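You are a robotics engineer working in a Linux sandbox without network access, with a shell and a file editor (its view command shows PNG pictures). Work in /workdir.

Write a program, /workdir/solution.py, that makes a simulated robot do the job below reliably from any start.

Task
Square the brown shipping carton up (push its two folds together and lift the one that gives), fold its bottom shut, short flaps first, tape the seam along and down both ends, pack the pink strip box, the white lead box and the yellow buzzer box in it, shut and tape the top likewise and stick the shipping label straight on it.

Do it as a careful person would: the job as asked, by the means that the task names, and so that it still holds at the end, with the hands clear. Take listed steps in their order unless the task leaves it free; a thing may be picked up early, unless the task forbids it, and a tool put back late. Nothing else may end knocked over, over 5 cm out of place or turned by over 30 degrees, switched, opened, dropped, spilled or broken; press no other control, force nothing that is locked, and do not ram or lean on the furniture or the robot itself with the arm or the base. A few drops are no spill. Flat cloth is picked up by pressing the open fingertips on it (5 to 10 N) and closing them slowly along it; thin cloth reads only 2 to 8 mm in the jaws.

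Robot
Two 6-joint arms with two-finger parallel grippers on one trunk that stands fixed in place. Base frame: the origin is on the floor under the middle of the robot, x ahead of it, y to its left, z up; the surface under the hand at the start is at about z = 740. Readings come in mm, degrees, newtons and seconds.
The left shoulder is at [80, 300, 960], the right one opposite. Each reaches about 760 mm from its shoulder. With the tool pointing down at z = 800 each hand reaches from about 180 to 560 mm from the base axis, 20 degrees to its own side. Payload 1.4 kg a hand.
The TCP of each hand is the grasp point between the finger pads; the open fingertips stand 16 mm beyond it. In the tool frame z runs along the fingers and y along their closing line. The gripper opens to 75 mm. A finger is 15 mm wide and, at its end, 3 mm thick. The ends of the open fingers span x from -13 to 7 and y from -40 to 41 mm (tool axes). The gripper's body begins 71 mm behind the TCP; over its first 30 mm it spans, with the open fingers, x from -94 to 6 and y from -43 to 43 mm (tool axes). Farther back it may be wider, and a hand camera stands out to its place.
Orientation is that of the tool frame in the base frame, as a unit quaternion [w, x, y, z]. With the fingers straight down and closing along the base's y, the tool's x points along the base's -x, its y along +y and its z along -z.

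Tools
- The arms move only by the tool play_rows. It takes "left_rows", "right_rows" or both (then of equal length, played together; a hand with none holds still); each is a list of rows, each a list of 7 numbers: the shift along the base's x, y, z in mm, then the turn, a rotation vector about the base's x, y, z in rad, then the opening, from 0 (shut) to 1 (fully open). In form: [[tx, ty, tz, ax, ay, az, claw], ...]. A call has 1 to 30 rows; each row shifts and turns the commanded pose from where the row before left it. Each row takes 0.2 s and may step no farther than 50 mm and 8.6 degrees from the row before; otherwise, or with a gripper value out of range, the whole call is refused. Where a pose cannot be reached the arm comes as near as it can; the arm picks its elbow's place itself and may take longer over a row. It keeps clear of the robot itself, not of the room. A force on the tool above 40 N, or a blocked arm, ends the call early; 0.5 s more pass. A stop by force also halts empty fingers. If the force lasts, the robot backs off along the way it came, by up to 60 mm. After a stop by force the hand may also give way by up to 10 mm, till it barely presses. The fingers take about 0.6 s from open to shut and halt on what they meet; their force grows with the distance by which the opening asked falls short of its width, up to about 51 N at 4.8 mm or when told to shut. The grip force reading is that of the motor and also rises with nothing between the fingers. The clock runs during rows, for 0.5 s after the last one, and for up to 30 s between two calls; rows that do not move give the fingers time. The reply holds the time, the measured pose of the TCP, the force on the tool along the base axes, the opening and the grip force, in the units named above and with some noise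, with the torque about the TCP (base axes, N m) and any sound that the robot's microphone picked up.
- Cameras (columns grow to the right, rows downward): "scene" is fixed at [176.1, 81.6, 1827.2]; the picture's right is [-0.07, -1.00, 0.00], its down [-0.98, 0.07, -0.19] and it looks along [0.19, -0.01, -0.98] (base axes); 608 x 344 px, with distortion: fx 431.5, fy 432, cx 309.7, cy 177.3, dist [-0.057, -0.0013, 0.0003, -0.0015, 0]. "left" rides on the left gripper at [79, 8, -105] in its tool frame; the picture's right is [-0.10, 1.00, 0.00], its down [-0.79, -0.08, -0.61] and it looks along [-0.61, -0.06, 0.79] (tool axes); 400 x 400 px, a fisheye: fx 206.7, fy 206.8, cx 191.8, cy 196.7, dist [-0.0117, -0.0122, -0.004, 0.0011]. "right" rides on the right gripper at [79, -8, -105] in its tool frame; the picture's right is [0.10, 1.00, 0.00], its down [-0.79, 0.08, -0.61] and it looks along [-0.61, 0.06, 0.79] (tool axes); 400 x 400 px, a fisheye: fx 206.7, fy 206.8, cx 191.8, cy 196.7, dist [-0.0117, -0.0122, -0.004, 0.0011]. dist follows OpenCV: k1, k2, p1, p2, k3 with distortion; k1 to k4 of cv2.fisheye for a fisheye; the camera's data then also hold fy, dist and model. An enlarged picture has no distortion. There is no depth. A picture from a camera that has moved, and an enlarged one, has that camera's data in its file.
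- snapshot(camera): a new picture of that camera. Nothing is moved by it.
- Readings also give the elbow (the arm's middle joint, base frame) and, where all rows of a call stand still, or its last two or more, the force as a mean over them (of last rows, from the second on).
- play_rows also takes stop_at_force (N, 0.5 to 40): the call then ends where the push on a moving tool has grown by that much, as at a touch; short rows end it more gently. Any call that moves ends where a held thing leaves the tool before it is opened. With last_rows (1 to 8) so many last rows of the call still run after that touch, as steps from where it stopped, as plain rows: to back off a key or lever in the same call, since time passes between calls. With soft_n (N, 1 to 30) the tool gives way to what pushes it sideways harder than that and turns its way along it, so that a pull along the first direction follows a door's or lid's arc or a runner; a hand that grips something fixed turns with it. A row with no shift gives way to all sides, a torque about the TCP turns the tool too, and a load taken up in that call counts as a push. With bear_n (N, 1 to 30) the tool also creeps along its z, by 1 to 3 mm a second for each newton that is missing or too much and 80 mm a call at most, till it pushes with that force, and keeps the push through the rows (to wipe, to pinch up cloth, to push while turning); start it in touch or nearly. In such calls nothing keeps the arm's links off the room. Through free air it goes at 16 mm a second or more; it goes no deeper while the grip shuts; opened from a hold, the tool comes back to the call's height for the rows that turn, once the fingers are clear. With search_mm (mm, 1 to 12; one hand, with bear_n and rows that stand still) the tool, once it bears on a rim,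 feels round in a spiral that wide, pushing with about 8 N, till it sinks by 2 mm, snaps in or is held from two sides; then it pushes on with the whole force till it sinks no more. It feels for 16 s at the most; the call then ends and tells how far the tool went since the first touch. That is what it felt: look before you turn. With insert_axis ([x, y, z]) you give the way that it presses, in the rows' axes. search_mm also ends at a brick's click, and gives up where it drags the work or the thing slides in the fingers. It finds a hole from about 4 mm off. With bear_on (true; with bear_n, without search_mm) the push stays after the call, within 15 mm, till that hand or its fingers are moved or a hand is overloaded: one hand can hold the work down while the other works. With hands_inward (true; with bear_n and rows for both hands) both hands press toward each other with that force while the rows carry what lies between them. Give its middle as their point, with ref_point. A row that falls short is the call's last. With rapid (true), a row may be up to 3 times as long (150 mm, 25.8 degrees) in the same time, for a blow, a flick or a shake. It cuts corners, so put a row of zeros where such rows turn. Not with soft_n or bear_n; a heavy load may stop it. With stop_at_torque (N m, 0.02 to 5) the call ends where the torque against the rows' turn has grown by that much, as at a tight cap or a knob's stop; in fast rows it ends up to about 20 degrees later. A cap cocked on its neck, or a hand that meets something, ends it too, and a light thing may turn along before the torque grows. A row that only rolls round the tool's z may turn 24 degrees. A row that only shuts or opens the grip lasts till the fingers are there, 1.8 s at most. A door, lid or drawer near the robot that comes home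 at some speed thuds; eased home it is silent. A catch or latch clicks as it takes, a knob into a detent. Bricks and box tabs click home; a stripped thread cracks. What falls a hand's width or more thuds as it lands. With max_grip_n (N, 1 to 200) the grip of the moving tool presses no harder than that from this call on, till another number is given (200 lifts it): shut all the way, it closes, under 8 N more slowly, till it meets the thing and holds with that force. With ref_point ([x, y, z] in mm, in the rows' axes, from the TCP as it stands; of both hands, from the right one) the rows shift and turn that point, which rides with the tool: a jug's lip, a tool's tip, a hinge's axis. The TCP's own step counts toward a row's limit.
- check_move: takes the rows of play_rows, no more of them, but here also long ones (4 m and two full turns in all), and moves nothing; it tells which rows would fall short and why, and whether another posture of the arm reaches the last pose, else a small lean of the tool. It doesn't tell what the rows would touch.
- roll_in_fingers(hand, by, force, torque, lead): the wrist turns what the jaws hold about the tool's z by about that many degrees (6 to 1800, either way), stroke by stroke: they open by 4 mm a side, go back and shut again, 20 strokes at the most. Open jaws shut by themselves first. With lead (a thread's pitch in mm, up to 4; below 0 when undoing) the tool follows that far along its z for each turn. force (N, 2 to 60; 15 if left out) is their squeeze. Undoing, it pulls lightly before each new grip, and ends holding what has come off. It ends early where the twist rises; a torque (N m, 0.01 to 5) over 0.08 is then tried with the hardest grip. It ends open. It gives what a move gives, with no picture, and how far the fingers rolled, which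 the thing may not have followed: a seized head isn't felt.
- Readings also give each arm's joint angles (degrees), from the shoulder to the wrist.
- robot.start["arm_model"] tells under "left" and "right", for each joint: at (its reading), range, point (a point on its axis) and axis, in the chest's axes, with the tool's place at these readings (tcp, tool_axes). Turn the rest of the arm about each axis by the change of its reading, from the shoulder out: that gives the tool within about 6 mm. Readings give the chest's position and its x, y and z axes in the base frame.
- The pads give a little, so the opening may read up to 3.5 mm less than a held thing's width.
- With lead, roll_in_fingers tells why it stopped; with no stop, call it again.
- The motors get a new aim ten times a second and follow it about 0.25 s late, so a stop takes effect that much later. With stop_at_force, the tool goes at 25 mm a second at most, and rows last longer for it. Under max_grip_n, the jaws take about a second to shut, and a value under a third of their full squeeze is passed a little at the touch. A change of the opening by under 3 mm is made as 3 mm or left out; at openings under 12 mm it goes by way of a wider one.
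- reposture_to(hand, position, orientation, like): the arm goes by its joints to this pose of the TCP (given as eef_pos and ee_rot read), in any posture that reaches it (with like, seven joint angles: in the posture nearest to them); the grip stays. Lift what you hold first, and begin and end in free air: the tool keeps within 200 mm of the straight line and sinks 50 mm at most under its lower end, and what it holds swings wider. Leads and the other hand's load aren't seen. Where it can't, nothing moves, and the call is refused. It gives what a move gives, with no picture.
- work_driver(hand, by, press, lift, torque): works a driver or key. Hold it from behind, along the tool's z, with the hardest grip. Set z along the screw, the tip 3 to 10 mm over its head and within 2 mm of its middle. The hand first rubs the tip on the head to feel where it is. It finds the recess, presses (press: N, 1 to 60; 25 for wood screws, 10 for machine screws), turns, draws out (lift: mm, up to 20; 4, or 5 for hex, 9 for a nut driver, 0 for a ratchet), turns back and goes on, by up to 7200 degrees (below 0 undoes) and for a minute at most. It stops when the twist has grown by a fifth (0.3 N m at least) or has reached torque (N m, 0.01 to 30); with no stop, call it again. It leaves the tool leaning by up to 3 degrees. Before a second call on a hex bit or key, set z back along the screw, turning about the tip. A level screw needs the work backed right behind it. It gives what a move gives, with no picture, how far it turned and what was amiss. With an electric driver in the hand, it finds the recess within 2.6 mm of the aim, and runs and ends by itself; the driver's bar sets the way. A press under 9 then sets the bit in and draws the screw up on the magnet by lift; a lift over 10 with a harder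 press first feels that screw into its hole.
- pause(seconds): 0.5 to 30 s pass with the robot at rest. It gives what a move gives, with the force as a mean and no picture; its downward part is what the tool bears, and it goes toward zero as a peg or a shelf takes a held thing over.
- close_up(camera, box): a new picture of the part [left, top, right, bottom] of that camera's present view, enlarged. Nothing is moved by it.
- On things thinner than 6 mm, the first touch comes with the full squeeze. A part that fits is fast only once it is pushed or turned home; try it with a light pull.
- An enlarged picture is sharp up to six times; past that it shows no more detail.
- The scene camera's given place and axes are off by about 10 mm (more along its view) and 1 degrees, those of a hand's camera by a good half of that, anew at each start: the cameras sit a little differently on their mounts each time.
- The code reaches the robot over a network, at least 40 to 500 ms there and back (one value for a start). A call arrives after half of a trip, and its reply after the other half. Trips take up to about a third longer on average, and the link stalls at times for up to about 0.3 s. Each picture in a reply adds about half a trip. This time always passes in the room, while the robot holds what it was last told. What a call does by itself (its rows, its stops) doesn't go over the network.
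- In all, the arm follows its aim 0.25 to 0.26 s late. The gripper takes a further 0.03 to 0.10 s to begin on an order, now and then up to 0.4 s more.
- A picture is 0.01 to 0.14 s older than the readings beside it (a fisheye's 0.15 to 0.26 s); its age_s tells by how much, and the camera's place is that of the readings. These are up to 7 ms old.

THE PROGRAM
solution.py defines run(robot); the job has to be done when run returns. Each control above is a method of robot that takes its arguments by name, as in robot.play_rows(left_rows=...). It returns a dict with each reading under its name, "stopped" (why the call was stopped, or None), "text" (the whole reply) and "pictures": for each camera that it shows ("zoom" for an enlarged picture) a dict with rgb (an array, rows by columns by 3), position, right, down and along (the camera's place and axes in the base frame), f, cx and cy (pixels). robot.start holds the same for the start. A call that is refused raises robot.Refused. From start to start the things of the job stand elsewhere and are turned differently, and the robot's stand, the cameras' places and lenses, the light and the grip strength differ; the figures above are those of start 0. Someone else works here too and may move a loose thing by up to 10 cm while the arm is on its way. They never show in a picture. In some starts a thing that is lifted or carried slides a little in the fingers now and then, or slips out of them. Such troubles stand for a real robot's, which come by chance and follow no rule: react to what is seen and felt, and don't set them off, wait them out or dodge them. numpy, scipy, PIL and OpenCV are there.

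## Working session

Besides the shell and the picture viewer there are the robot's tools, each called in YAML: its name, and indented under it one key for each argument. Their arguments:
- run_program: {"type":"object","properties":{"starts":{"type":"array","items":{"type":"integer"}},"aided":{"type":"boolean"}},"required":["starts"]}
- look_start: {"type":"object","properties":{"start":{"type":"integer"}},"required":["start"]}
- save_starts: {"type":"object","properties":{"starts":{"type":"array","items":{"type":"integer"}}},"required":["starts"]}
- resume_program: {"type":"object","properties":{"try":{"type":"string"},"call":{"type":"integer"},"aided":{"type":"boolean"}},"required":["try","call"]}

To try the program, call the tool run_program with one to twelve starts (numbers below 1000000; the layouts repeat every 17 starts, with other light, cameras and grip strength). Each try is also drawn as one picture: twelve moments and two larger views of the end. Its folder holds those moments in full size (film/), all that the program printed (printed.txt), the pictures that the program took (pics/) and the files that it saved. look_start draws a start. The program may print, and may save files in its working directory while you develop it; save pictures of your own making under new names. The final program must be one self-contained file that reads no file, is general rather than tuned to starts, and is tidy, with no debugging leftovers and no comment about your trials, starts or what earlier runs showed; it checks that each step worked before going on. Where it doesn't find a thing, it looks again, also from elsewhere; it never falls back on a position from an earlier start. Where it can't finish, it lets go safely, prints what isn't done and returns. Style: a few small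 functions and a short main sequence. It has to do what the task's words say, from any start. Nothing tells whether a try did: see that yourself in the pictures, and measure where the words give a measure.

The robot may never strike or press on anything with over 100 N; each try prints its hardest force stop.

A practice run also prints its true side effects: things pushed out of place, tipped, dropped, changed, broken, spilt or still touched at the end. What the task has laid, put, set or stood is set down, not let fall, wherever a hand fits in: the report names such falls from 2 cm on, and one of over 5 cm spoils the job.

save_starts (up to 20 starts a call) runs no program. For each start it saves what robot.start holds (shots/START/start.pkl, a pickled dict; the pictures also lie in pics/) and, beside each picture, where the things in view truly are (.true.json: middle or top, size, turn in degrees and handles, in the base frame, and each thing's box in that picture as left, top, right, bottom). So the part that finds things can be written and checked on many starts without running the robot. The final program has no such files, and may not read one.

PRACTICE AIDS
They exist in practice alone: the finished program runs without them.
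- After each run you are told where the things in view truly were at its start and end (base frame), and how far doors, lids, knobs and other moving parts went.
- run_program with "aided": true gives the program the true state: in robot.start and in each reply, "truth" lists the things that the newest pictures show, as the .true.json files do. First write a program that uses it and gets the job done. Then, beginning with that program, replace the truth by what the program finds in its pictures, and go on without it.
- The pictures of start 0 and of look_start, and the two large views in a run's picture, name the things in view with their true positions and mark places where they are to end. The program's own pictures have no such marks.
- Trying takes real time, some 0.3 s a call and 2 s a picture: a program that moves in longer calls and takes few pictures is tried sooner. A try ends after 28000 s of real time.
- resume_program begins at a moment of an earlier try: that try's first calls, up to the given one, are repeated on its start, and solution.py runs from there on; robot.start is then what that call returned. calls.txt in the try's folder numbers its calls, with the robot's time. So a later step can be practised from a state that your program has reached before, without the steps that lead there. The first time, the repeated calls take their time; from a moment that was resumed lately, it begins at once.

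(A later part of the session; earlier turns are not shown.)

```bash
cd /workdir; cat fin/kin.py fin/plan.py fin/see.py fin/things.py fin/mask.py fin/cam.py
```

```text
import copy
import itertools
import re
from functools import partial
import numpy as np
import cv2
from scipy.ndimage import gaussian_filter1d
from scipy.optimize import minimize
from scipy.sparse import coo_matrix
from scipy.sparse.csgraph import connected_components
from scipy.spatial.distance import cdist
from scipy.spatial.transform import Rotation

X, Y, Z = np.eye(3)
SIDE = {'left': 1, 'right': -1}
DOWN = np.diag([-1.0, 1.0, -1.0])
JOINT_LOW = np.array([-140, -88, 16, -88, -88, -118.0])
JOINT_HIGH = np.array([140, 118, 175, 88, 88, 118.0])
WRIST_IN_TOOL = np.array([-44.0, 0.0, -166.3])
UPPER_ARM, FOREARM, FOREARM_BEND, WRIST_LINK = 264.0, 252.25, np.radians(13.77), 74.0


def vec(*values):
    return np.array(values, float)


def unit(v):
    return np.asarray(v, float) / np.linalg.norm(v)


def units(rows):
    return rows / np.maximum(np.linalg.norm(rows, axis=-1, keepdims=True), 1e-9)


def turn(axis, degrees):
    """Rotation matrix about an axis."""
    return cv2.Rodrigues(unit(axis) * np.radians(degrees))[0]


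def rotvec(R):
    return Rotation.from_matrix(R).as_rotvec()


def pose(p=(0, 0, 0), R=np.eye(3)):
    T = np.eye(4)
    T[:3, :3], T[:3, 3] = R, p
    return T


def nudge(x):
    """Pose from a shift in mm and a rotation vector in degrees."""
    return pose(x[:3], cv2.Rodrigues(np.radians(x[3:6]))[0])


def inv(T):
    return pose(-T[:3, :3].T @ T[:3, 3], T[:3, :3].T)


def apply(T, points):
    return np.asarray(points, float) @ T[:3, :3].T + T[:3, 3]


def shifted(T, by):
    return pose(T[:3, 3] + by, T[:3, :3])


def about(point, axis, degrees):
    """Motion that turns about a line through a point."""
    R = turn(axis, degrees)
    return pose(point - R @ point, R)


def axes(z, x=None, y=None):
    """Tool orientation from the finger direction z and roughly one more axis."""
    z = unit(z)
    y = unit(np.cross(z, x)) if y is None else unit(y - z * np.dot(y, z))
    return np.column_stack([np.cross(y, z), y, z])


def blend(A, B, s):
    R = cv2.Rodrigues(s * rotvec(B[:3, :3] @ A[:3, :3].T))[0] @ A[:3, :3]
    return pose(A[:3, 3] + s * (B[:3, 3] - A[:3, 3]), R)


def gap(A, B):
    """Distance in mm and angle in degrees between two poses."""
    return np.linalg.norm(A[:3, 3] - B[:3, 3]), np.degrees(np.linalg.norm(rotvec(B[:3, :3] @ A[:3, :3].T)))


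def arm_base(hand):
    return vec(60, 300 * SIDE[hand], 960)


def chain(hand, q):
    """Tool pose, joint points and joint axes for the joint angles q (degrees)."""
    slew = turn(Z, q[0])
    out, across = slew @ X, slew @ Y
    lean = np.radians([q[1], q[1] + q[2], q[1] + q[2] + q[3]]) - [0, FOREARM_BEND, 0]
    points = [arm_base(hand), arm_base(hand) + 20 * out]
    for length, a in zip((UPPER_ARM, FOREARM, WRIST_LINK), lean):
        points.append(points[-1] + length * (np.sin(a) * out + np.cos(a) * Z))
    pitched = slew @ turn(Y, q[1] + q[2] + q[3] - 180)
    R = pitched @ turn(X, q[4]) @ DOWN @ turn(Z, q[5])
    T = pose(points[-1] - R @ WRIST_IN_TOOL, R)
    return T, np.array(points + points[-1:]), np.array([Z, across, across, across, pitched @ X, R[:, 2]])


def joints_for(hand, T):
    """Joint angles (degrees) of a tool pose, and how many degrees they keep from their ends."""
    R = T[:3, :3]
    wrist = apply(T, WRIST_IN_TOOL) - arm_base(hand)
    slew = np.arctan2(wrist[1], wrist[0])
    out, across = vec(np.cos(slew), np.sin(slew), 0), vec(-np.sin(slew), np.cos(slew), 0)
    swing = np.arcsin(np.clip(R[:, 2] @ across, -1, 1))
    pitch = np.arctan2(R[:, 2] @ out, R[2, 2]) % (2 * np.pi)
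    r, z = wrist @ out - 20 - WRIST_LINK * np.sin(pitch), wrist[2] - WRIST_LINK * np.cos(pitch)
    c = (r * r + z * z - UPPER_ARM ** 2 - FOREARM ** 2) / (2 * UPPER_ARM * FOREARM)
    bend = np.arccos(np.clip(c, -1, 1))
    shoulder = np.arctan2(r, z) - np.arctan2(FOREARM * np.sin(bend), UPPER_ARM + FOREARM * np.cos(bend))
    elbow = bend + FOREARM_BEND
    hinge = -np.cos(pitch) * out + np.sin(pitch) * Z
    roll = np.arctan2(hinge @ R[:, 1], -hinge @ R[:, 0])
    q = np.degrees([slew, shoulder, elbow, pitch - shoulder - elbow, swing, roll])
    return q, min((q - JOINT_LOW).min(), (JOINT_HIGH - q).min()) - 100 * max(0.0, c - 1)


def read_pose(reply, hand):
    w, x, y, z = reply[hand + '_ee_rot']
    return pose(reply[hand + '_eef_pos'], Rotation.from_quat([x, y, z, w]).as_matrix())


def read_joints(reply, hand):
    a, s = reply[hand + '_joint angles'], SIDE[hand]
    return vec(-s * a[0], a[1], a[3], a[4], s * (a[5] - 90), -s * a[6])
from kin import *

TABLE = 740.0
FIXED = [(pose((0, 0, TABLE - 200)), (2000, 2000, 200)), (pose((0, 0, 672)), (182, 430, 200)),
         (pose((60, 300, 900)), (62, 62, 85)), (pose((60, -300, 900)), (62, 62, 85)), (pose((-70, 0, 1300)), (40, 40, 500))]


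def balls(hand, q, width, held=()):
    """Spheres (x, y, z, radius) that cover the hand, the forearm and what the hand holds."""
    T, points, _ = chain(hand, q)
    finger = [(-3, 2, 9, 8), (-7, 6, -12, 13), (-10, 12, -38, 17), (-38, 10, -45, 15), (-10, 24, -72, 20), (-72, 16, -72, 20)]
    own = [(x, s * (y + width / 2), z, r) for x, y, z, r in finger for s in (1, -1)]
    own += [(x, y, -86, 21) for x in (-9, -44, -79) for y in (-28, 28)]
    own += [(79, 8 * SIDE[hand], -105, 22), (38, 0, -118, 14), (-44, 0, -130, 38), (-85, 0, -125, 26)]
    own = np.array(own + list(held), float)
    own[:, :3] = apply(T, own[:, :3])
    arm = [np.r_[points[4], 40]] + [np.r_[points[3] + s * (points[2] - points[3]), 40] for s in (0, 0.25, 0.5, 0.75, 1)]
    return np.vstack([own, arm])


def whole_arm(hand, T, width, held=()):
    """Spheres that also cover the upper arm, for the other arm to keep clear of."""
    q = joints_for(hand, T)[0]
    points = chain(hand, q)[1]
    return np.vstack([balls(hand, q, width, held)] + [np.r_[points[1] + s * (points[2] - points[1]), 40] for s in (0, 0.25, 0.5, 0.75)])


def clearance(spheres, blocks, others=None):
    """Least distance of spheres from blocks (pose, half sizes) and from other spheres."""
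    least = np.inf
    for T, half in blocks:
        d = np.abs((spheres[:, :3] - T[:3, 3]) @ T[:3, :3]) - half
        least = min(least, (np.linalg.norm(d.clip(0), axis=1) + d.max(1).clip(None, 0) - spheres[:, 3]).min())
    if others is not None:
        apart = np.linalg.norm(spheres[:, None, :3] - others[:, :3], axis=2) - spheres[:, 3:] - others[:, 3]
        least = min(least, apart.min() - 10)
    return least


def plan_path(start, goal, shape, room, want=22.0):
    """Joint angles from start to goal that keep shape(q) clear by room(spheres), with as few bends as needed."""
    ends = [(shape(q), room(shape(q))) for q in (start, goal)]

    def steps(a, b):
        return np.linspace(a, b, int(np.abs(b - a).max() / 3) + 2)[1:]

    def slack(way, floor):
        least = 0.0
        for q in way[np.argsort(np.arange(len(way)) * 0.618 % 1)]:
            s = shape(q)
            need = min([want] + [free - 2 + 0.12 * np.abs(s - end).max() for end, free in ends])
            least = min(least, room(s) - need)
            if least <= floor:
                break
        return least
    random = np.random.default_rng(0)
    high = vec((start[0] + goal[0]) / 2, -5, 80, 50, 0, (start[5] + goal[5]) / 2)
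    best, score = None, -np.inf
    for k in range(500):
        shares = [(), (0.5,), (0.15, 0.85)][min(k, 1 + k % 2)]
        lift, wide = random.uniform(0, min(1, 0.15 + k / 60)), min(35, 4 + k / 6)
        vias = [start + s * (goal - start) for s in shares]
        vias = [np.clip(q + lift * (high - q) + random.normal(0, wide, 6) * (1, .6, .8, 1, 1, 1), JOINT_LOW + 6, JOINT_HIGH - 6) for q in vias]
        corners = [start] + vias + [goal]
        way = np.vstack([steps(a, b) for a, b in zip(corners, corners[1:])])
        free = slack(way, score)
        if free > score:
            best, score = way, free
        if score >= 0:
            break
    return best, score
from mask import *

HUES = {'green': (-52, -33), 'card': (19, -35), 'grey': (-2, -8), 'pink': (36, -2), 'yellow': (14, -105), 'red': (90, -17), 'tape': (42, -75)}
CUBE_RIM = np.array([p for p in itertools.product((-1, -0.33, 0.33, 1), repeat=3) if (np.abs(p) == 1).sum() > 1])


def colours(view):
    """For each known colour, how likely each pixel shows it; the table's green sets the white balance."""
    if not hasattr(view, 'colours'):
        logs = 100 * np.log(cv2.GaussianBlur(view.rgb.astype(np.float32), (0, 0), 0.6) + 2)
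        hue = logs[..., ::2] - logs[..., 1:2]
        green = hue[np.linalg.norm(hue - HUES['green'], axis=2) < 25]
        if len(green) > 2000:
            hue -= (np.median(green, 0) - HUES['green']).clip(-12, 12)
        like = np.array([np.exp(-((hue - np.float32(h)) ** 2).sum(2).clip(0, 9000) / 250) for h in HUES.values()])
        view.colours, view.free = dict(zip(HUES, like / like.sum(0))), open_part(view).astype(np.float32)
        view.colours['white'] = view.colours['grey'] * ((logs[..., 1] - (np.median(logs[..., 1][view.free > 0]) + 15)) / 20).clip(0, 1)
    return view.colours


def evidence(view, weights):
    """A picture that speaks for (above 0) or against a thing, from weights of colours."""
    return sum(w * colours(view)[name] for name, w in weights.items()) * view.free


def scale_at(view, points):
    """Pixels to a millimetre at these places."""
    return view.f[0] / np.linalg.norm(points - view.T[:3, 3], axis=-1)


def trust(view, points):
    return 0.25 if view.camera == 'scene' else np.minimum(1.0, scale_at(view, points) / 0.8) ** 3


def overhead(views, weights, grid):
    """The mean evidence of the views on a level grid; 0 where none of them sees it."""
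    total, share = 0, 0.01
    for view in views:
        weight = trust(view, grid) * units(view.T[:3, 3] - grid)[..., 2].clip(0) ** 2
        total = total + weight * resample(view, evidence(view, weights), grid)
        share = share + weight * resample(view, view.free, grid)
    return (total / share).astype(np.float32)


def best_place(grid, layers, yaws):
    """The pose on a grid where patterns (functions of the thing's x and y) fit their pictures best, and the score."""
    step, best = np.linalg.norm(grid[0, 1] - grid[0, 0]), (-np.inf, None)
    for yaw in yaws:
        score = 0
        for picture, pattern, reach in layers:
            spots = lattice(np.eye(4), [step * np.ceil(reach / step)] * 2, step) @ turn(Z, yaw)
            score = score + cv2.filter2D(picture, -1, pattern(spots[..., 0], spots[..., 1]).astype(np.float32), borderType=cv2.BORDER_CONSTANT)
        peak = np.unravel_index(score.argmax(), score.shape)
        best = max(best, (score[peak], pose(grid[peak], turn(Z, yaw))), key=lambda b: b[0])
    return best[1], best[0]


def oblong(size, rim=0.0, at=(0, 0)):
    """Pattern that takes the mean within an oblong, less the mean of a rim round it."""
    def pattern(x, y):
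        out = np.maximum(np.abs(x - at[0]) - size[0] / 2, np.abs(y - at[1]) - size[1] / 2)
        inside, around = out < 0, (out >= 0) & (out < rim)
        return inside / inside.sum() - around / max(1, around.sum())
    return pattern


def block(size, at=(0, 0, 0)):
    """Points along the edges of a block."""
    return CUBE_RIM * size / 2 + at


def tiles(size, counts):
    """A block cut into smaller ones, whose edges stay nearly straight in a fisheye."""
    return np.array([(CUBE / 2 + np.r_[k] + 0.5) * size / counts - size / 2 for k in np.ndindex(*counts)])


def silhouette(view, parts):
    """The window of the picture that holds these convex parts, and their mask in it."""
    px = view.project(parts)
    seen = np.isfinite(px).all(-1)
    if seen.sum() < 3:
        return np.s_[:0, :0], np.zeros((0, 0), np.uint8)
    size = view.rgb.shape[1::-1]
    low, high = px[seen].min(0).clip(0, size).astype(int), (px[seen].max(0) + 2).clip(0, size).astype(int)
    mask = np.zeros((high - low)[::-1], np.uint8)
    for part, ok in zip(px, seen) if mask.size else ():
        if ok.sum() > 2:
            cv2.fillConvexPoly(mask, cv2.convexHull(((part[ok] - low).clip(-2000, 2000) * 16).astype(np.int32)), 1, shift=4)
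    return np.s_[low[1]:high[1], low[0]:high[0]], mask


def outline_score(views, weights, near):
    """A function that tells how much evidence (in square mm) the silhouette of convex parts covers."""
    proofs = [(view, evidence(view, weights) * np.float32(trust(view, near) / scale_at(view, near) ** 2)) for view in views]

    def score(parts):
        shapes = [silhouette(view, parts) for view, _ in proofs]
        return sum(float((proof[window] * mask).sum()) for (_, proof), (window, mask) in zip(proofs, shapes))
    return score


def climb(score, steps, rounds=2):
    """The changes, from zero, at which a score is greatest."""
    x = np.zeros(len(steps))
    for k in range(rounds):
        simplex = np.vstack([x, x + np.eye(len(x)) * (-0.4) ** k])
        x = minimize(lambda x: -score(x * steps), x, method='Nelder-Mead', options={'initial_simplex': simplex, 'xatol': 0.03, 'fatol': np.inf, 'maxfev': 60 * len(x)}).x
    return x * steps


def slid(T, x):
    """A pose shifted by x[0], x[1] and turned by x[2] on the table."""
    return pose(T[:3, 3] + (x[0], x[1], 0), turn(Z, x[2]) @ T[:3, :3])


def best_views(views, point, count=6):
    def worth(view):
        colours(view)
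        return trust(view, point) * resample(view, view.free, lattice(pose(point), (50, 50), 25)).mean() ** 2 * unit(view.T[:3, 3] - point)[2]
    return [view for view in sorted(views, key=worth, reverse=True)[:count] if worth(view) > 0]


def fit_outline(views, T, parts, weights):
    """Slide a thing of convex parts on the table till its silhouette fits the pictures."""
    score = outline_score(best_views(views, T[:3, 3]), weights, T[:3, 3])
    return slid(T, climb(lambda x: score(apply(slid(T, x), parts)), vec(10, 10, 6)))
from see import *

BOXES = {'pink': vec(115, 52, 36), 'white': vec(105, 55, 38), 'yellow': vec(80, 54, 34)}
LABEL, LABEL_HEIGHT = vec(114, 76, 0), 75
FLAT = vec(374, 255, 10)
SOLID = {'grey': 1, 'pink': 1, 'yellow': 1, 'tape': 1, 'green': -1, 'card': -0.6}
CARD = {'card': 1, 'tape': 0.6, 'green': -1, 'grey': -0.5, 'pink': -0.2, 'yellow': -0.5, 'red': -0.5}
ROLL = {'red': 1, 'tape': 1, 'pink': 0.5, 'green': -1, 'grey': -0.6, 'card': -0.3}
RED = {'red': 1, 'pink': 0.3, 'tape': -1, 'green': -1, 'grey': -0.6, 'card': -1, 'yellow': -1}
PAPER = {'white': 2, 'grey': -1, 'green': -1, 'card': -1}
GUN_PARTS = np.array([[(36 + 35 * np.cos(a), 10.5 + 35 * np.sin(a), 24) for a in np.arange(32) * np.pi / 16], block(vec(126, 17.5, 26), (-86, -17, 0))])


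def area(height, near, edge, reach=170, step=4.0):
    """A level grid round a pose, or over the whole table, which begins at x = edge."""
    if near is None:
        return lattice(pose((edge + 340, -70, TABLE + height)), (380, 720), step)
    return lattice(pose((*near[:2, 3], TABLE + height)), (reach, reach), step)


def find_table(views):
    """The x of the table's near edge and the y of its left edge."""
    grid = lattice(pose((450, 0, TABLE)), (450, 950), 5)
    green = cv2.morphologyEx((overhead(views, {'green': 1}, grid) > 0.5).astype(np.uint8), cv2.MORPH_OPEN, np.ones((7, 7)))
    spots = grid[green > 0]
    return np.percentile(spots[np.abs(spots[:, 1]) < 300, 0], 0.5), np.percentile(spots[spots[:, 0] < 550, 1], 99.5)


def find_leaflet(marks):
    """The block behind the leaflet's printed face."""
    spots = marks[(marks[:, 2] > TABLE + 90) & (marks[:, 2] < TABLE + 290) & (marks[:, 0] > 480)]
    for most in (60, 25, 10, 5):
        plane = np.linalg.lstsq(np.c_[spots[:, 1:] - (0, TABLE), np.ones(len(spots))], spots[:, 0], rcond=None)[0]
        spots = spots[np.abs(np.c_[spots[:, 1:] - (0, TABLE), np.ones(len(spots))] @ plane - spots[:, 0]) < most]
    y = np.percentile(spots[:, 1], (1, 99)).mean()
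    foot = pose((plane[2] + plane[0] * y, y, TABLE), turn(Z, -np.degrees(np.arctan(plane[0]))) @ turn(Y, np.degrees(np.arctan(plane[1]))))
    return foot @ pose((100, 0, 130)), vec(100, 235, 180)


def find_box(views, near, edge, name):
    size, grid = BOXES[name], area(BOXES[name][2], near, edge)
    hues = {hue: 5 if hue == name else -4 for hue in ('pink', 'yellow', 'tape', 'red')}
    if name == 'white':
        hues.update(white=1, card=-2)
    layers = [(overhead(views, SOLID, grid), oblong(size, 16), 85), (overhead(views, hues, grid), oblong(size + 12), 75)]
    T, score = best_place(grid, layers, range(0, 180, 12))
    log('   ', name, 'score %.2f' % score)  #D
    if score > 1.3:
        return fit_outline(views, shifted(T, -size[2] / 2 * Z), [block(size)], SOLID)


def find_flat(views, near, edge):
    """The flat carton's middle, with x from its short panel to its printed one."""
    grid = area(FLAT[2], near, edge - 60, 330)
    T, score = best_place(grid, [(overhead(views, CARD, grid), oblong(FLAT, 20), 250)], range(0, 180, 6))
    log('    flat score %.2f' % score)  #D
    if score > 0.8:
        T = fit_outline(views, shifted(T, -FLAT[2] / 2 * Z), tiles(FLAT, (7, 5, 1)), CARD)
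        if near is not None:
            return slid(T, (0, 0, 180 * (T[:3, 0] @ near[:3, 0] < 0)))
        ink = 0
        for view in best_views(views, T[:3, 3], 10):
            strip = lattice(shifted(T, 7 * Z), (150, 28), 1.5)
            dark = cv2.morphologyEx(resample(view, view.rgb[..., 1], strip), cv2.MORPH_BLACKHAT, np.ones((9, 9)))
            seen = cv2.erode(resample(view, view.free * (colours(view)['card'] > 0.3), strip), np.ones((5, 5)))
            ink += seen[:, -60:].mean() * seen[:, :60].mean() * ((dark * seen)[:, -60:].mean() - (dark * seen)[:, :60].mean())
        log('    ink %.1f' % ink)  #D
        return slid(T, (0, 0, 180 * (ink < 0)))


def find_gun(views, near, edge):
    grid = area(45, near, edge - 60, 260)
    layers = [(overhead(views, ROLL, grid), oblong((96, 96), 18, (36, 8)), 130), (overhead(views, {'red': 1}, grid), oblong((120, 28), 0, (-90, -17)), 160)]
    T, score = best_place(grid, layers, range(0, 360, 8))
    log('    gun score %.2f' % score)  #D
    if score > 1.0:
        return fit_outline(views, shifted(T, -16 * Z), GUN_PARTS, RED)


def find_label(views, near, edge):
    """The label's middle, with x from its free end into the feeder."""
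    grid = area(LABEL_HEIGHT, near, edge)
    feeder = overhead(views, {'grey': 2, 'white': -2}, grid)
    T, score = best_place(grid, [(overhead(views, PAPER, grid), oblong(LABEL, 14), 85), (feeder, oblong((118, 118), 0, (25, 0)), 110)], range(0, 360, 8))
    log('    label score %.2f' % score)  #D
    if score > 1.5:
        return fit_outline(views, T, [block(LABEL)], PAPER)


FINDERS = {'flat': find_flat, 'gun': find_gun, 'label': find_label, **{name: partial(find_box, name=name) for name in BOXES}}
from rig import *

FINGER_HULL = np.array([(7, 0, 16), (-13, 0, 16), (7, 4, 16), (-13, 4, 16), (7, 34, -58), (7, 0, -62), (-80, 0, -62), (-80, 34, -58)])
CUBE = np.array([(x, y, z) for x in (-1, 1) for y in (-1, 1) for z in (-1, 1)], float)


def arm_hulls(arm):
    """Corner points of convex pieces that cover an arm."""
    T = arm.at()
    points = chain(arm.hand, joints_for(arm.hand, T)[0])[1]
    hand = [(FINGER_HULL + (0, arm.width / 2, 0)) * (1, s, 1) for s in (1, -1)]
    hand += [CUBE * (51, 66, 25) + (-43, 0, -85), CUBE * (36, 36, 48) + (-44, 0, -155)]
    stalk = [CUBE * (50, 9, 9) + (30, 0, -120), CUBE * 16 + (79, 8 * SIDE[arm.hand], -105)]
    links = [np.vstack([a + 30 * CUBE, b + 30 * CUBE]) for a, b in zip(points[1:4], points[2:5])]
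    return [apply(T, p) for p in hand], [apply(T, p) for p in stalk] + links


def paint(view, mask, corners, value=1):
    """Fill the picture of a convex body."""
    px = view.project(np.vstack([a + (corners - a) * s for a in corners for s in (0, 0.25, 0.5)]))
    px = px[np.isfinite(px).all(1)].clip(-3000, 3000)
    if len(px) > 2:
        cv2.fillConvexPoly(mask, cv2.convexHull(px.round().astype(np.int32)), value)
    return mask


def open_part(view):
    """The part of a picture that the robot's own arms leave free."""
    mask = np.zeros(view.rgb.shape[:2], np.uint8)
    for hand, arm in view.arms.items():
        near, far = arm_hulls(arm)
        for corners in near + ([] if hand == view.camera else far):
            paint(view, mask, corners)
    if view.model == 'fisheye':
        rows, columns = np.indices(mask.shape)
        mask[(np.hypot(columns - view.c[0], rows - view.c[1]) > view.f[0]) | (rows > 330)] = 1
    return 1 - cv2.dilate(mask, np.ones((5, 5), np.uint8))


def resample(view, image, points, outside=0):
    """The values of a picture-sized array at a grid of points in space."""
    px = np.nan_to_num(view.project(points), nan=-9).clip(-9, 9999).astype(np.float32)
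    return cv2.remap(image, px[..., 0], px[..., 1], cv2.INTER_LINEAR, borderValue=outside)


def lattice(F, half, step):
    """A grid of points in the x-y plane of the frame F; columns follow x and rows y."""
    xs, ys = (np.arange(-h, h + step / 2, step) for h in half)
    return F[:3, 3] + xs[None, :, None] * F[:3, 0] + ys[:, None, None] * F[:3, 1]
from kin import *


class View:
    """A picture with its lens and its pose T (camera to base frame)."""

    def __init__(self, picture):
        self.rgb = np.ascontiguousarray(picture['rgb'])
        u, _, vt = np.linalg.svd(np.column_stack([picture[k] for k in ('right', 'down', 'along')]))
        self.T = pose(picture['position'], u @ vt)
        self.f = vec(picture['f'], picture.get('fy', picture['f']))
        self.c = vec(picture['cx'], picture['cy'])
        self.model, self.dist = picture.get('model'), np.asarray(picture.get('dist', []), float)

    def project(self, points, T=None):
        """Pixels of points in the base frame; nan where the lens cannot see them."""
        p = apply(inv(self.T if T is None else T), points)
        side = np.maximum(np.hypot(p[..., 0], p[..., 1]), 1e-9)
        angle, k = np.arctan2(side, p[..., 2]), self.dist
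        if self.model == 'fisheye':
            a = angle ** 2
            r = angle * (1 + a * (k[0] + a * (k[1] + a * (k[2] + a * k[3]))))
            xy = p[..., :2] * np.where(angle < 1.25, r / side, np.nan)[..., None]
        else:
            xy = p[..., :2] / np.where(angle < 1.05, p[..., 2], np.nan)[..., None]
            if len(k):
                x, y = xy[..., 0], xy[..., 1]
                a = x * x + y * y
                g = 1 + a * (k[0] + a * (k[1] + a * k[4]))
                xy = np.stack([x * g + 2 * k[2] * x * y + k[3] * (a + 2 * x * x),
                               y * g + 2 * k[3] * x * y + k[2] * (a + 2 * y * y)], -1)
        return xy * self.f + self.c

    def rays(self, pixels):
        """Unit directions in the base frame through these pixels."""
        px = np.asarray(pixels, float).reshape(-1, 1, 2)
        K = np.array([[self.f[0], 0, self.c[0]], [0, self.f[1], self.c[1]], [0, 0, 1]])
        undo = cv2.fisheye.undistortPoints if self.model == 'fisheye' else cv2.undistortPoints
        xy = undo(px, K, self.dist if len(self.dist) else np.zeros(5)).reshape(-1, 2)
        d = np.column_stack([xy, np.ones(len(xy))]) @ self.T[:3, :3].T
        return d / np.linalg.norm(d, axis=1, keepdims=True)

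    def on_level(self, pixels, z):
        """Where the rays through these pixels meet the height z."""
        d = self.rays(pixels)
        return self.T[:3, 3] + d * ((z - self.T[2, 3]) / d[:, 2])[:, None]
```

```bash
cd /workdir; sed -n 272,308p fin/job.py; cat lg.sh; cat dry.py | head -120
```

```text
    goal = site(rig, Carton(seam_frame(385, -40, BOTTOM_UP)), lambda S: {'left': [hang_tool(S @ pose(-50 * X)), flap_tool(S, 69)], 'right': [end_tool(S, 'right', (70, 81, 97), 42)]})[0]
    u = rig.carton.S[:3, 0]
    stand_up(rig, goal, -50, {'right': [shifted(right.aim, 30 * u + 40 * Z), shifted(right.aim, 70 * u + 50 * Z)]})
    note_carton(rig, by_far_wall(goal, walls=40))
    see_carton(rig, 'walls')
    S = far_wall_frame(rig)
    rig.travel('right', end_tool(S, 'right', (70, 81, 97), 42), 0.5)
    rig.settle('right')
    rig.move({'right': end_tool(S, 'right', (40, 81, 46), 42)}, speed=60)
    rig.settle('right')
    rig.move({'right': end_tool(S, 'right', (40, 77, 46), 42)}, {'right': 0}, rest=3)
    status(rig, 'handover')  #D
    check(1.5 < right.width < 6, 'the carton was not handed over')
    rig.grip({'left': 40 / 75})
    rig.move({'left': [shifted(left.aim, S[:3, :3] @ by) for by in ((-35, 0, 40), (-80, -15, 55), (-130, -40, 55))], 'right': right.aim}, push={'left': NONE, 'right': -2 * Z})
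    see_carton(rig, 'walls')
    S, walls = far_wall_frame(rig), rig.carton.angles['walls']
    rig.travel('left', wall_tool(S, walls, 60, 40), 1)
    rig.move({'left': wall_tool(S, walls, 35)})
    rig.settle('left')
    rig.move({'left': [wall_tool(S, angle) for angle in np.linspace(walls, 122, 12)]}, push={'left': 3 * S[:3, 0]}, speed=60)
    rig.move({'left': end_tool(S, 'left', (185, -28, 10), 48)}, push={'left': NONE}, speed=70)
    note_carton(rig, by_far_wall(S, walls=69))
    see_carton(rig, 'walls')


def fold_short_flaps(rig, *hands):
    """Each hand pushes the short flap at its end in and down into the opening."""
    for _ in range(3):
        S = far_wall_frame(rig)
        for hand in hands:
            rig.travel(hand, shifted(end_tool(S, hand, SHORT_FOLD[0][:3], *SHORT_FOLD[0][3:]), 12 * Z), 0)
        see_carton(rig, 'walls', *hands)
        S = far_wall_frame(rig)
        way = {hand: [end_tool(S, hand, s[:3], *s[3:]) for s in SHORT_FOLD] for hand in hands}
        push = {hand: [S[:3, :3] @ turn(Y, SIDE[hand] * a) @ (SIDE[hand] * f, 0, 0) for f, a in ((4, 0), (5, 10), (4, 35), (3, 65), (3, 90), (3, 105))] for hand in hands}
        rig.move({hand: way[hand][0] for hand in hands})
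#!/bin/bash
# lg.sh run [fromstep] [tostep]: logs without calibration lines
for d in /workdir/runs/$1*; do echo "#### $(basename $d)"; sed -n "/^== ${2:-1} /,/^== ${3:-99} /p" $d/log.txt | grep -v "score\|^cal \| ink " | sed 's/np.float64//; s/array//; s/\[ */[/g; s/  */ /g' | sed 's/ n=-*[01] f=-*[01] l=-*[01] r=-*[01]//; s/ legs \[[-01. ]*\]//' | cut -c1-${W:-170}; done
import os,sys
os.environ['MODS']='kin cam plan rig mask cal see things carton hands world job'
os.environ['OMP_NUM_THREADS']='1'
exec(open('/workdir/L.py').read())
import traceback
np.set_printoptions(precision=0,suppress=True,linewidth=200)
LAY=pickle.load(open('layouts.pkl','rb'))
OUT=[]
def log(*a): OUT.append(' '.join(str(x) for x in a))
def status(*a,**k): pass
def noted(*a): pass
def gunlog(*a): pass
def boxlog(*a): pass
def labellog(*a): pass
class Fake:
    def __init__(s):
        s.T={h:chain(h,vec(*PARK)*(SIDE[h],1,1,1,SIDE[h],SIDE[h]))[0] for h in SIDE}; s.w=dict.fromkeys(SIDE,75.); s.t=0; s.n=0; s.start=s.rep(); s.rig=None
    def rep(s):
        r={'stopped':None,'text':'','time':s.t}
        for h,T in s.T.items():
            q=joints_for(h,T)[0]; e=SIDE[h]; x,y,z,w=Rotation.from_matrix(T[:3,:3]).as_quat()
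            r.update({h+'_eef_pos':T[:3,3],h+'_ee_rot':[w,x,y,z],h+'_grip_width':s.w[h],h+'_wrist_force':[0,0,0],h+'_joint angles':[-e*q[0],q[1],0,q[2],q[3],90+e*q[4],-e*q[5]]})
        return r
    def play_rows(s,left_rows=None,right_rows=None,**o):
        s.n+=1
        for h,rows in (('left',left_rows),('right',right_rows)):
            for r in rows or []:
                s.T[h]=pose(s.T[h][:3,3]+r[:3],cv2.Rodrigues(np.array(r[3:6]))[0]@s.T[h][:3,:3]); s.w[h]=75*r[6]
            if rows and s.w[h]==0:
                f=sys._getframe(); st=[]
                while f: st.append(f); f=f.f_back
                names=[f.f_code.co_name for f in st]
                if 'pick_gun' in names or (h=='right' and ('tape_seam' in names or 'shift_gun' in names)): s.w[h]=20
                elif h=='left' and ('pack' in names or 'clear_site' in names): s.w[h]=53
                else: s.w[h]=3
        s.t+=0.7+0.2*len(left_rows or right_rows); return s.rep()
    def pause(s,seconds): s.t+=seconds; return s.rep()
Rig.settle=lambda *a,**k:None
def arrived(*a): return True
def span(rig): rig.robot.sp=getattr(rig.robot,'sp',400)-20; return rig.robot.sp
Arm.effort=lambda s,q,p: np.zeros(6)
Arm.strain=lambda s: np.zeros(6)
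def locate(rig,name): return remember(rig,name,rig.things[name])
def glance(*a): return []
def fit_carton(rig,views,guess,loose): return guess
def one(n):
    OUT.clear(); rig=Rig(Fake()); l=LAY[n]; tb=l['table']
    rig.edge=(tb[:3,3]-tb[:3,1]*tb[1,3])[0]; rig.wall=(tb[:3,3]+tb[:3,0]*(400-tb[0,3]))[1]
    rig.blocks={'wall':(pose((0,rig.wall+500,1000)),(2000,500,1000)),'leaflet':(l['foot']@pose((100,0,130)),vec(100,235,180))}
    for k in FINDERS: remember(rig,k,l[k])
    log('#### layout',n,'edge %.0f wall %.0f'%(rig.edge,rig.wall),'foot',l['foot'][:2,3])
    for k,step in enumerate(STEPS):
        if k==0: continue
        t=time.process_time(); m=len(OUT)
        try: step(rig)
        except Failed as e: log('FAILED',e); k=-1
        except Exception: log(traceback.format_exc()[-700:]); k=-1
        if len(OUT)>m: OUT.insert(m,'= %s cpu %.0f t %.0f'%(step.__name__,time.process_time()-t,rig.robot.t))
        if k<0: break
    log('end t %.0f calls %d'%(rig.robot.t,rig.robot.n))
    o=[x for i,x in enumerate(OUT) if not(i and x[:12]==OUT[i-1][:12] and x[0] in 'UT')]
    print('\n'.join(o),flush=True)
if __name__=='__main__':
    for n in sys.argv[1:]: one(int(n))
```

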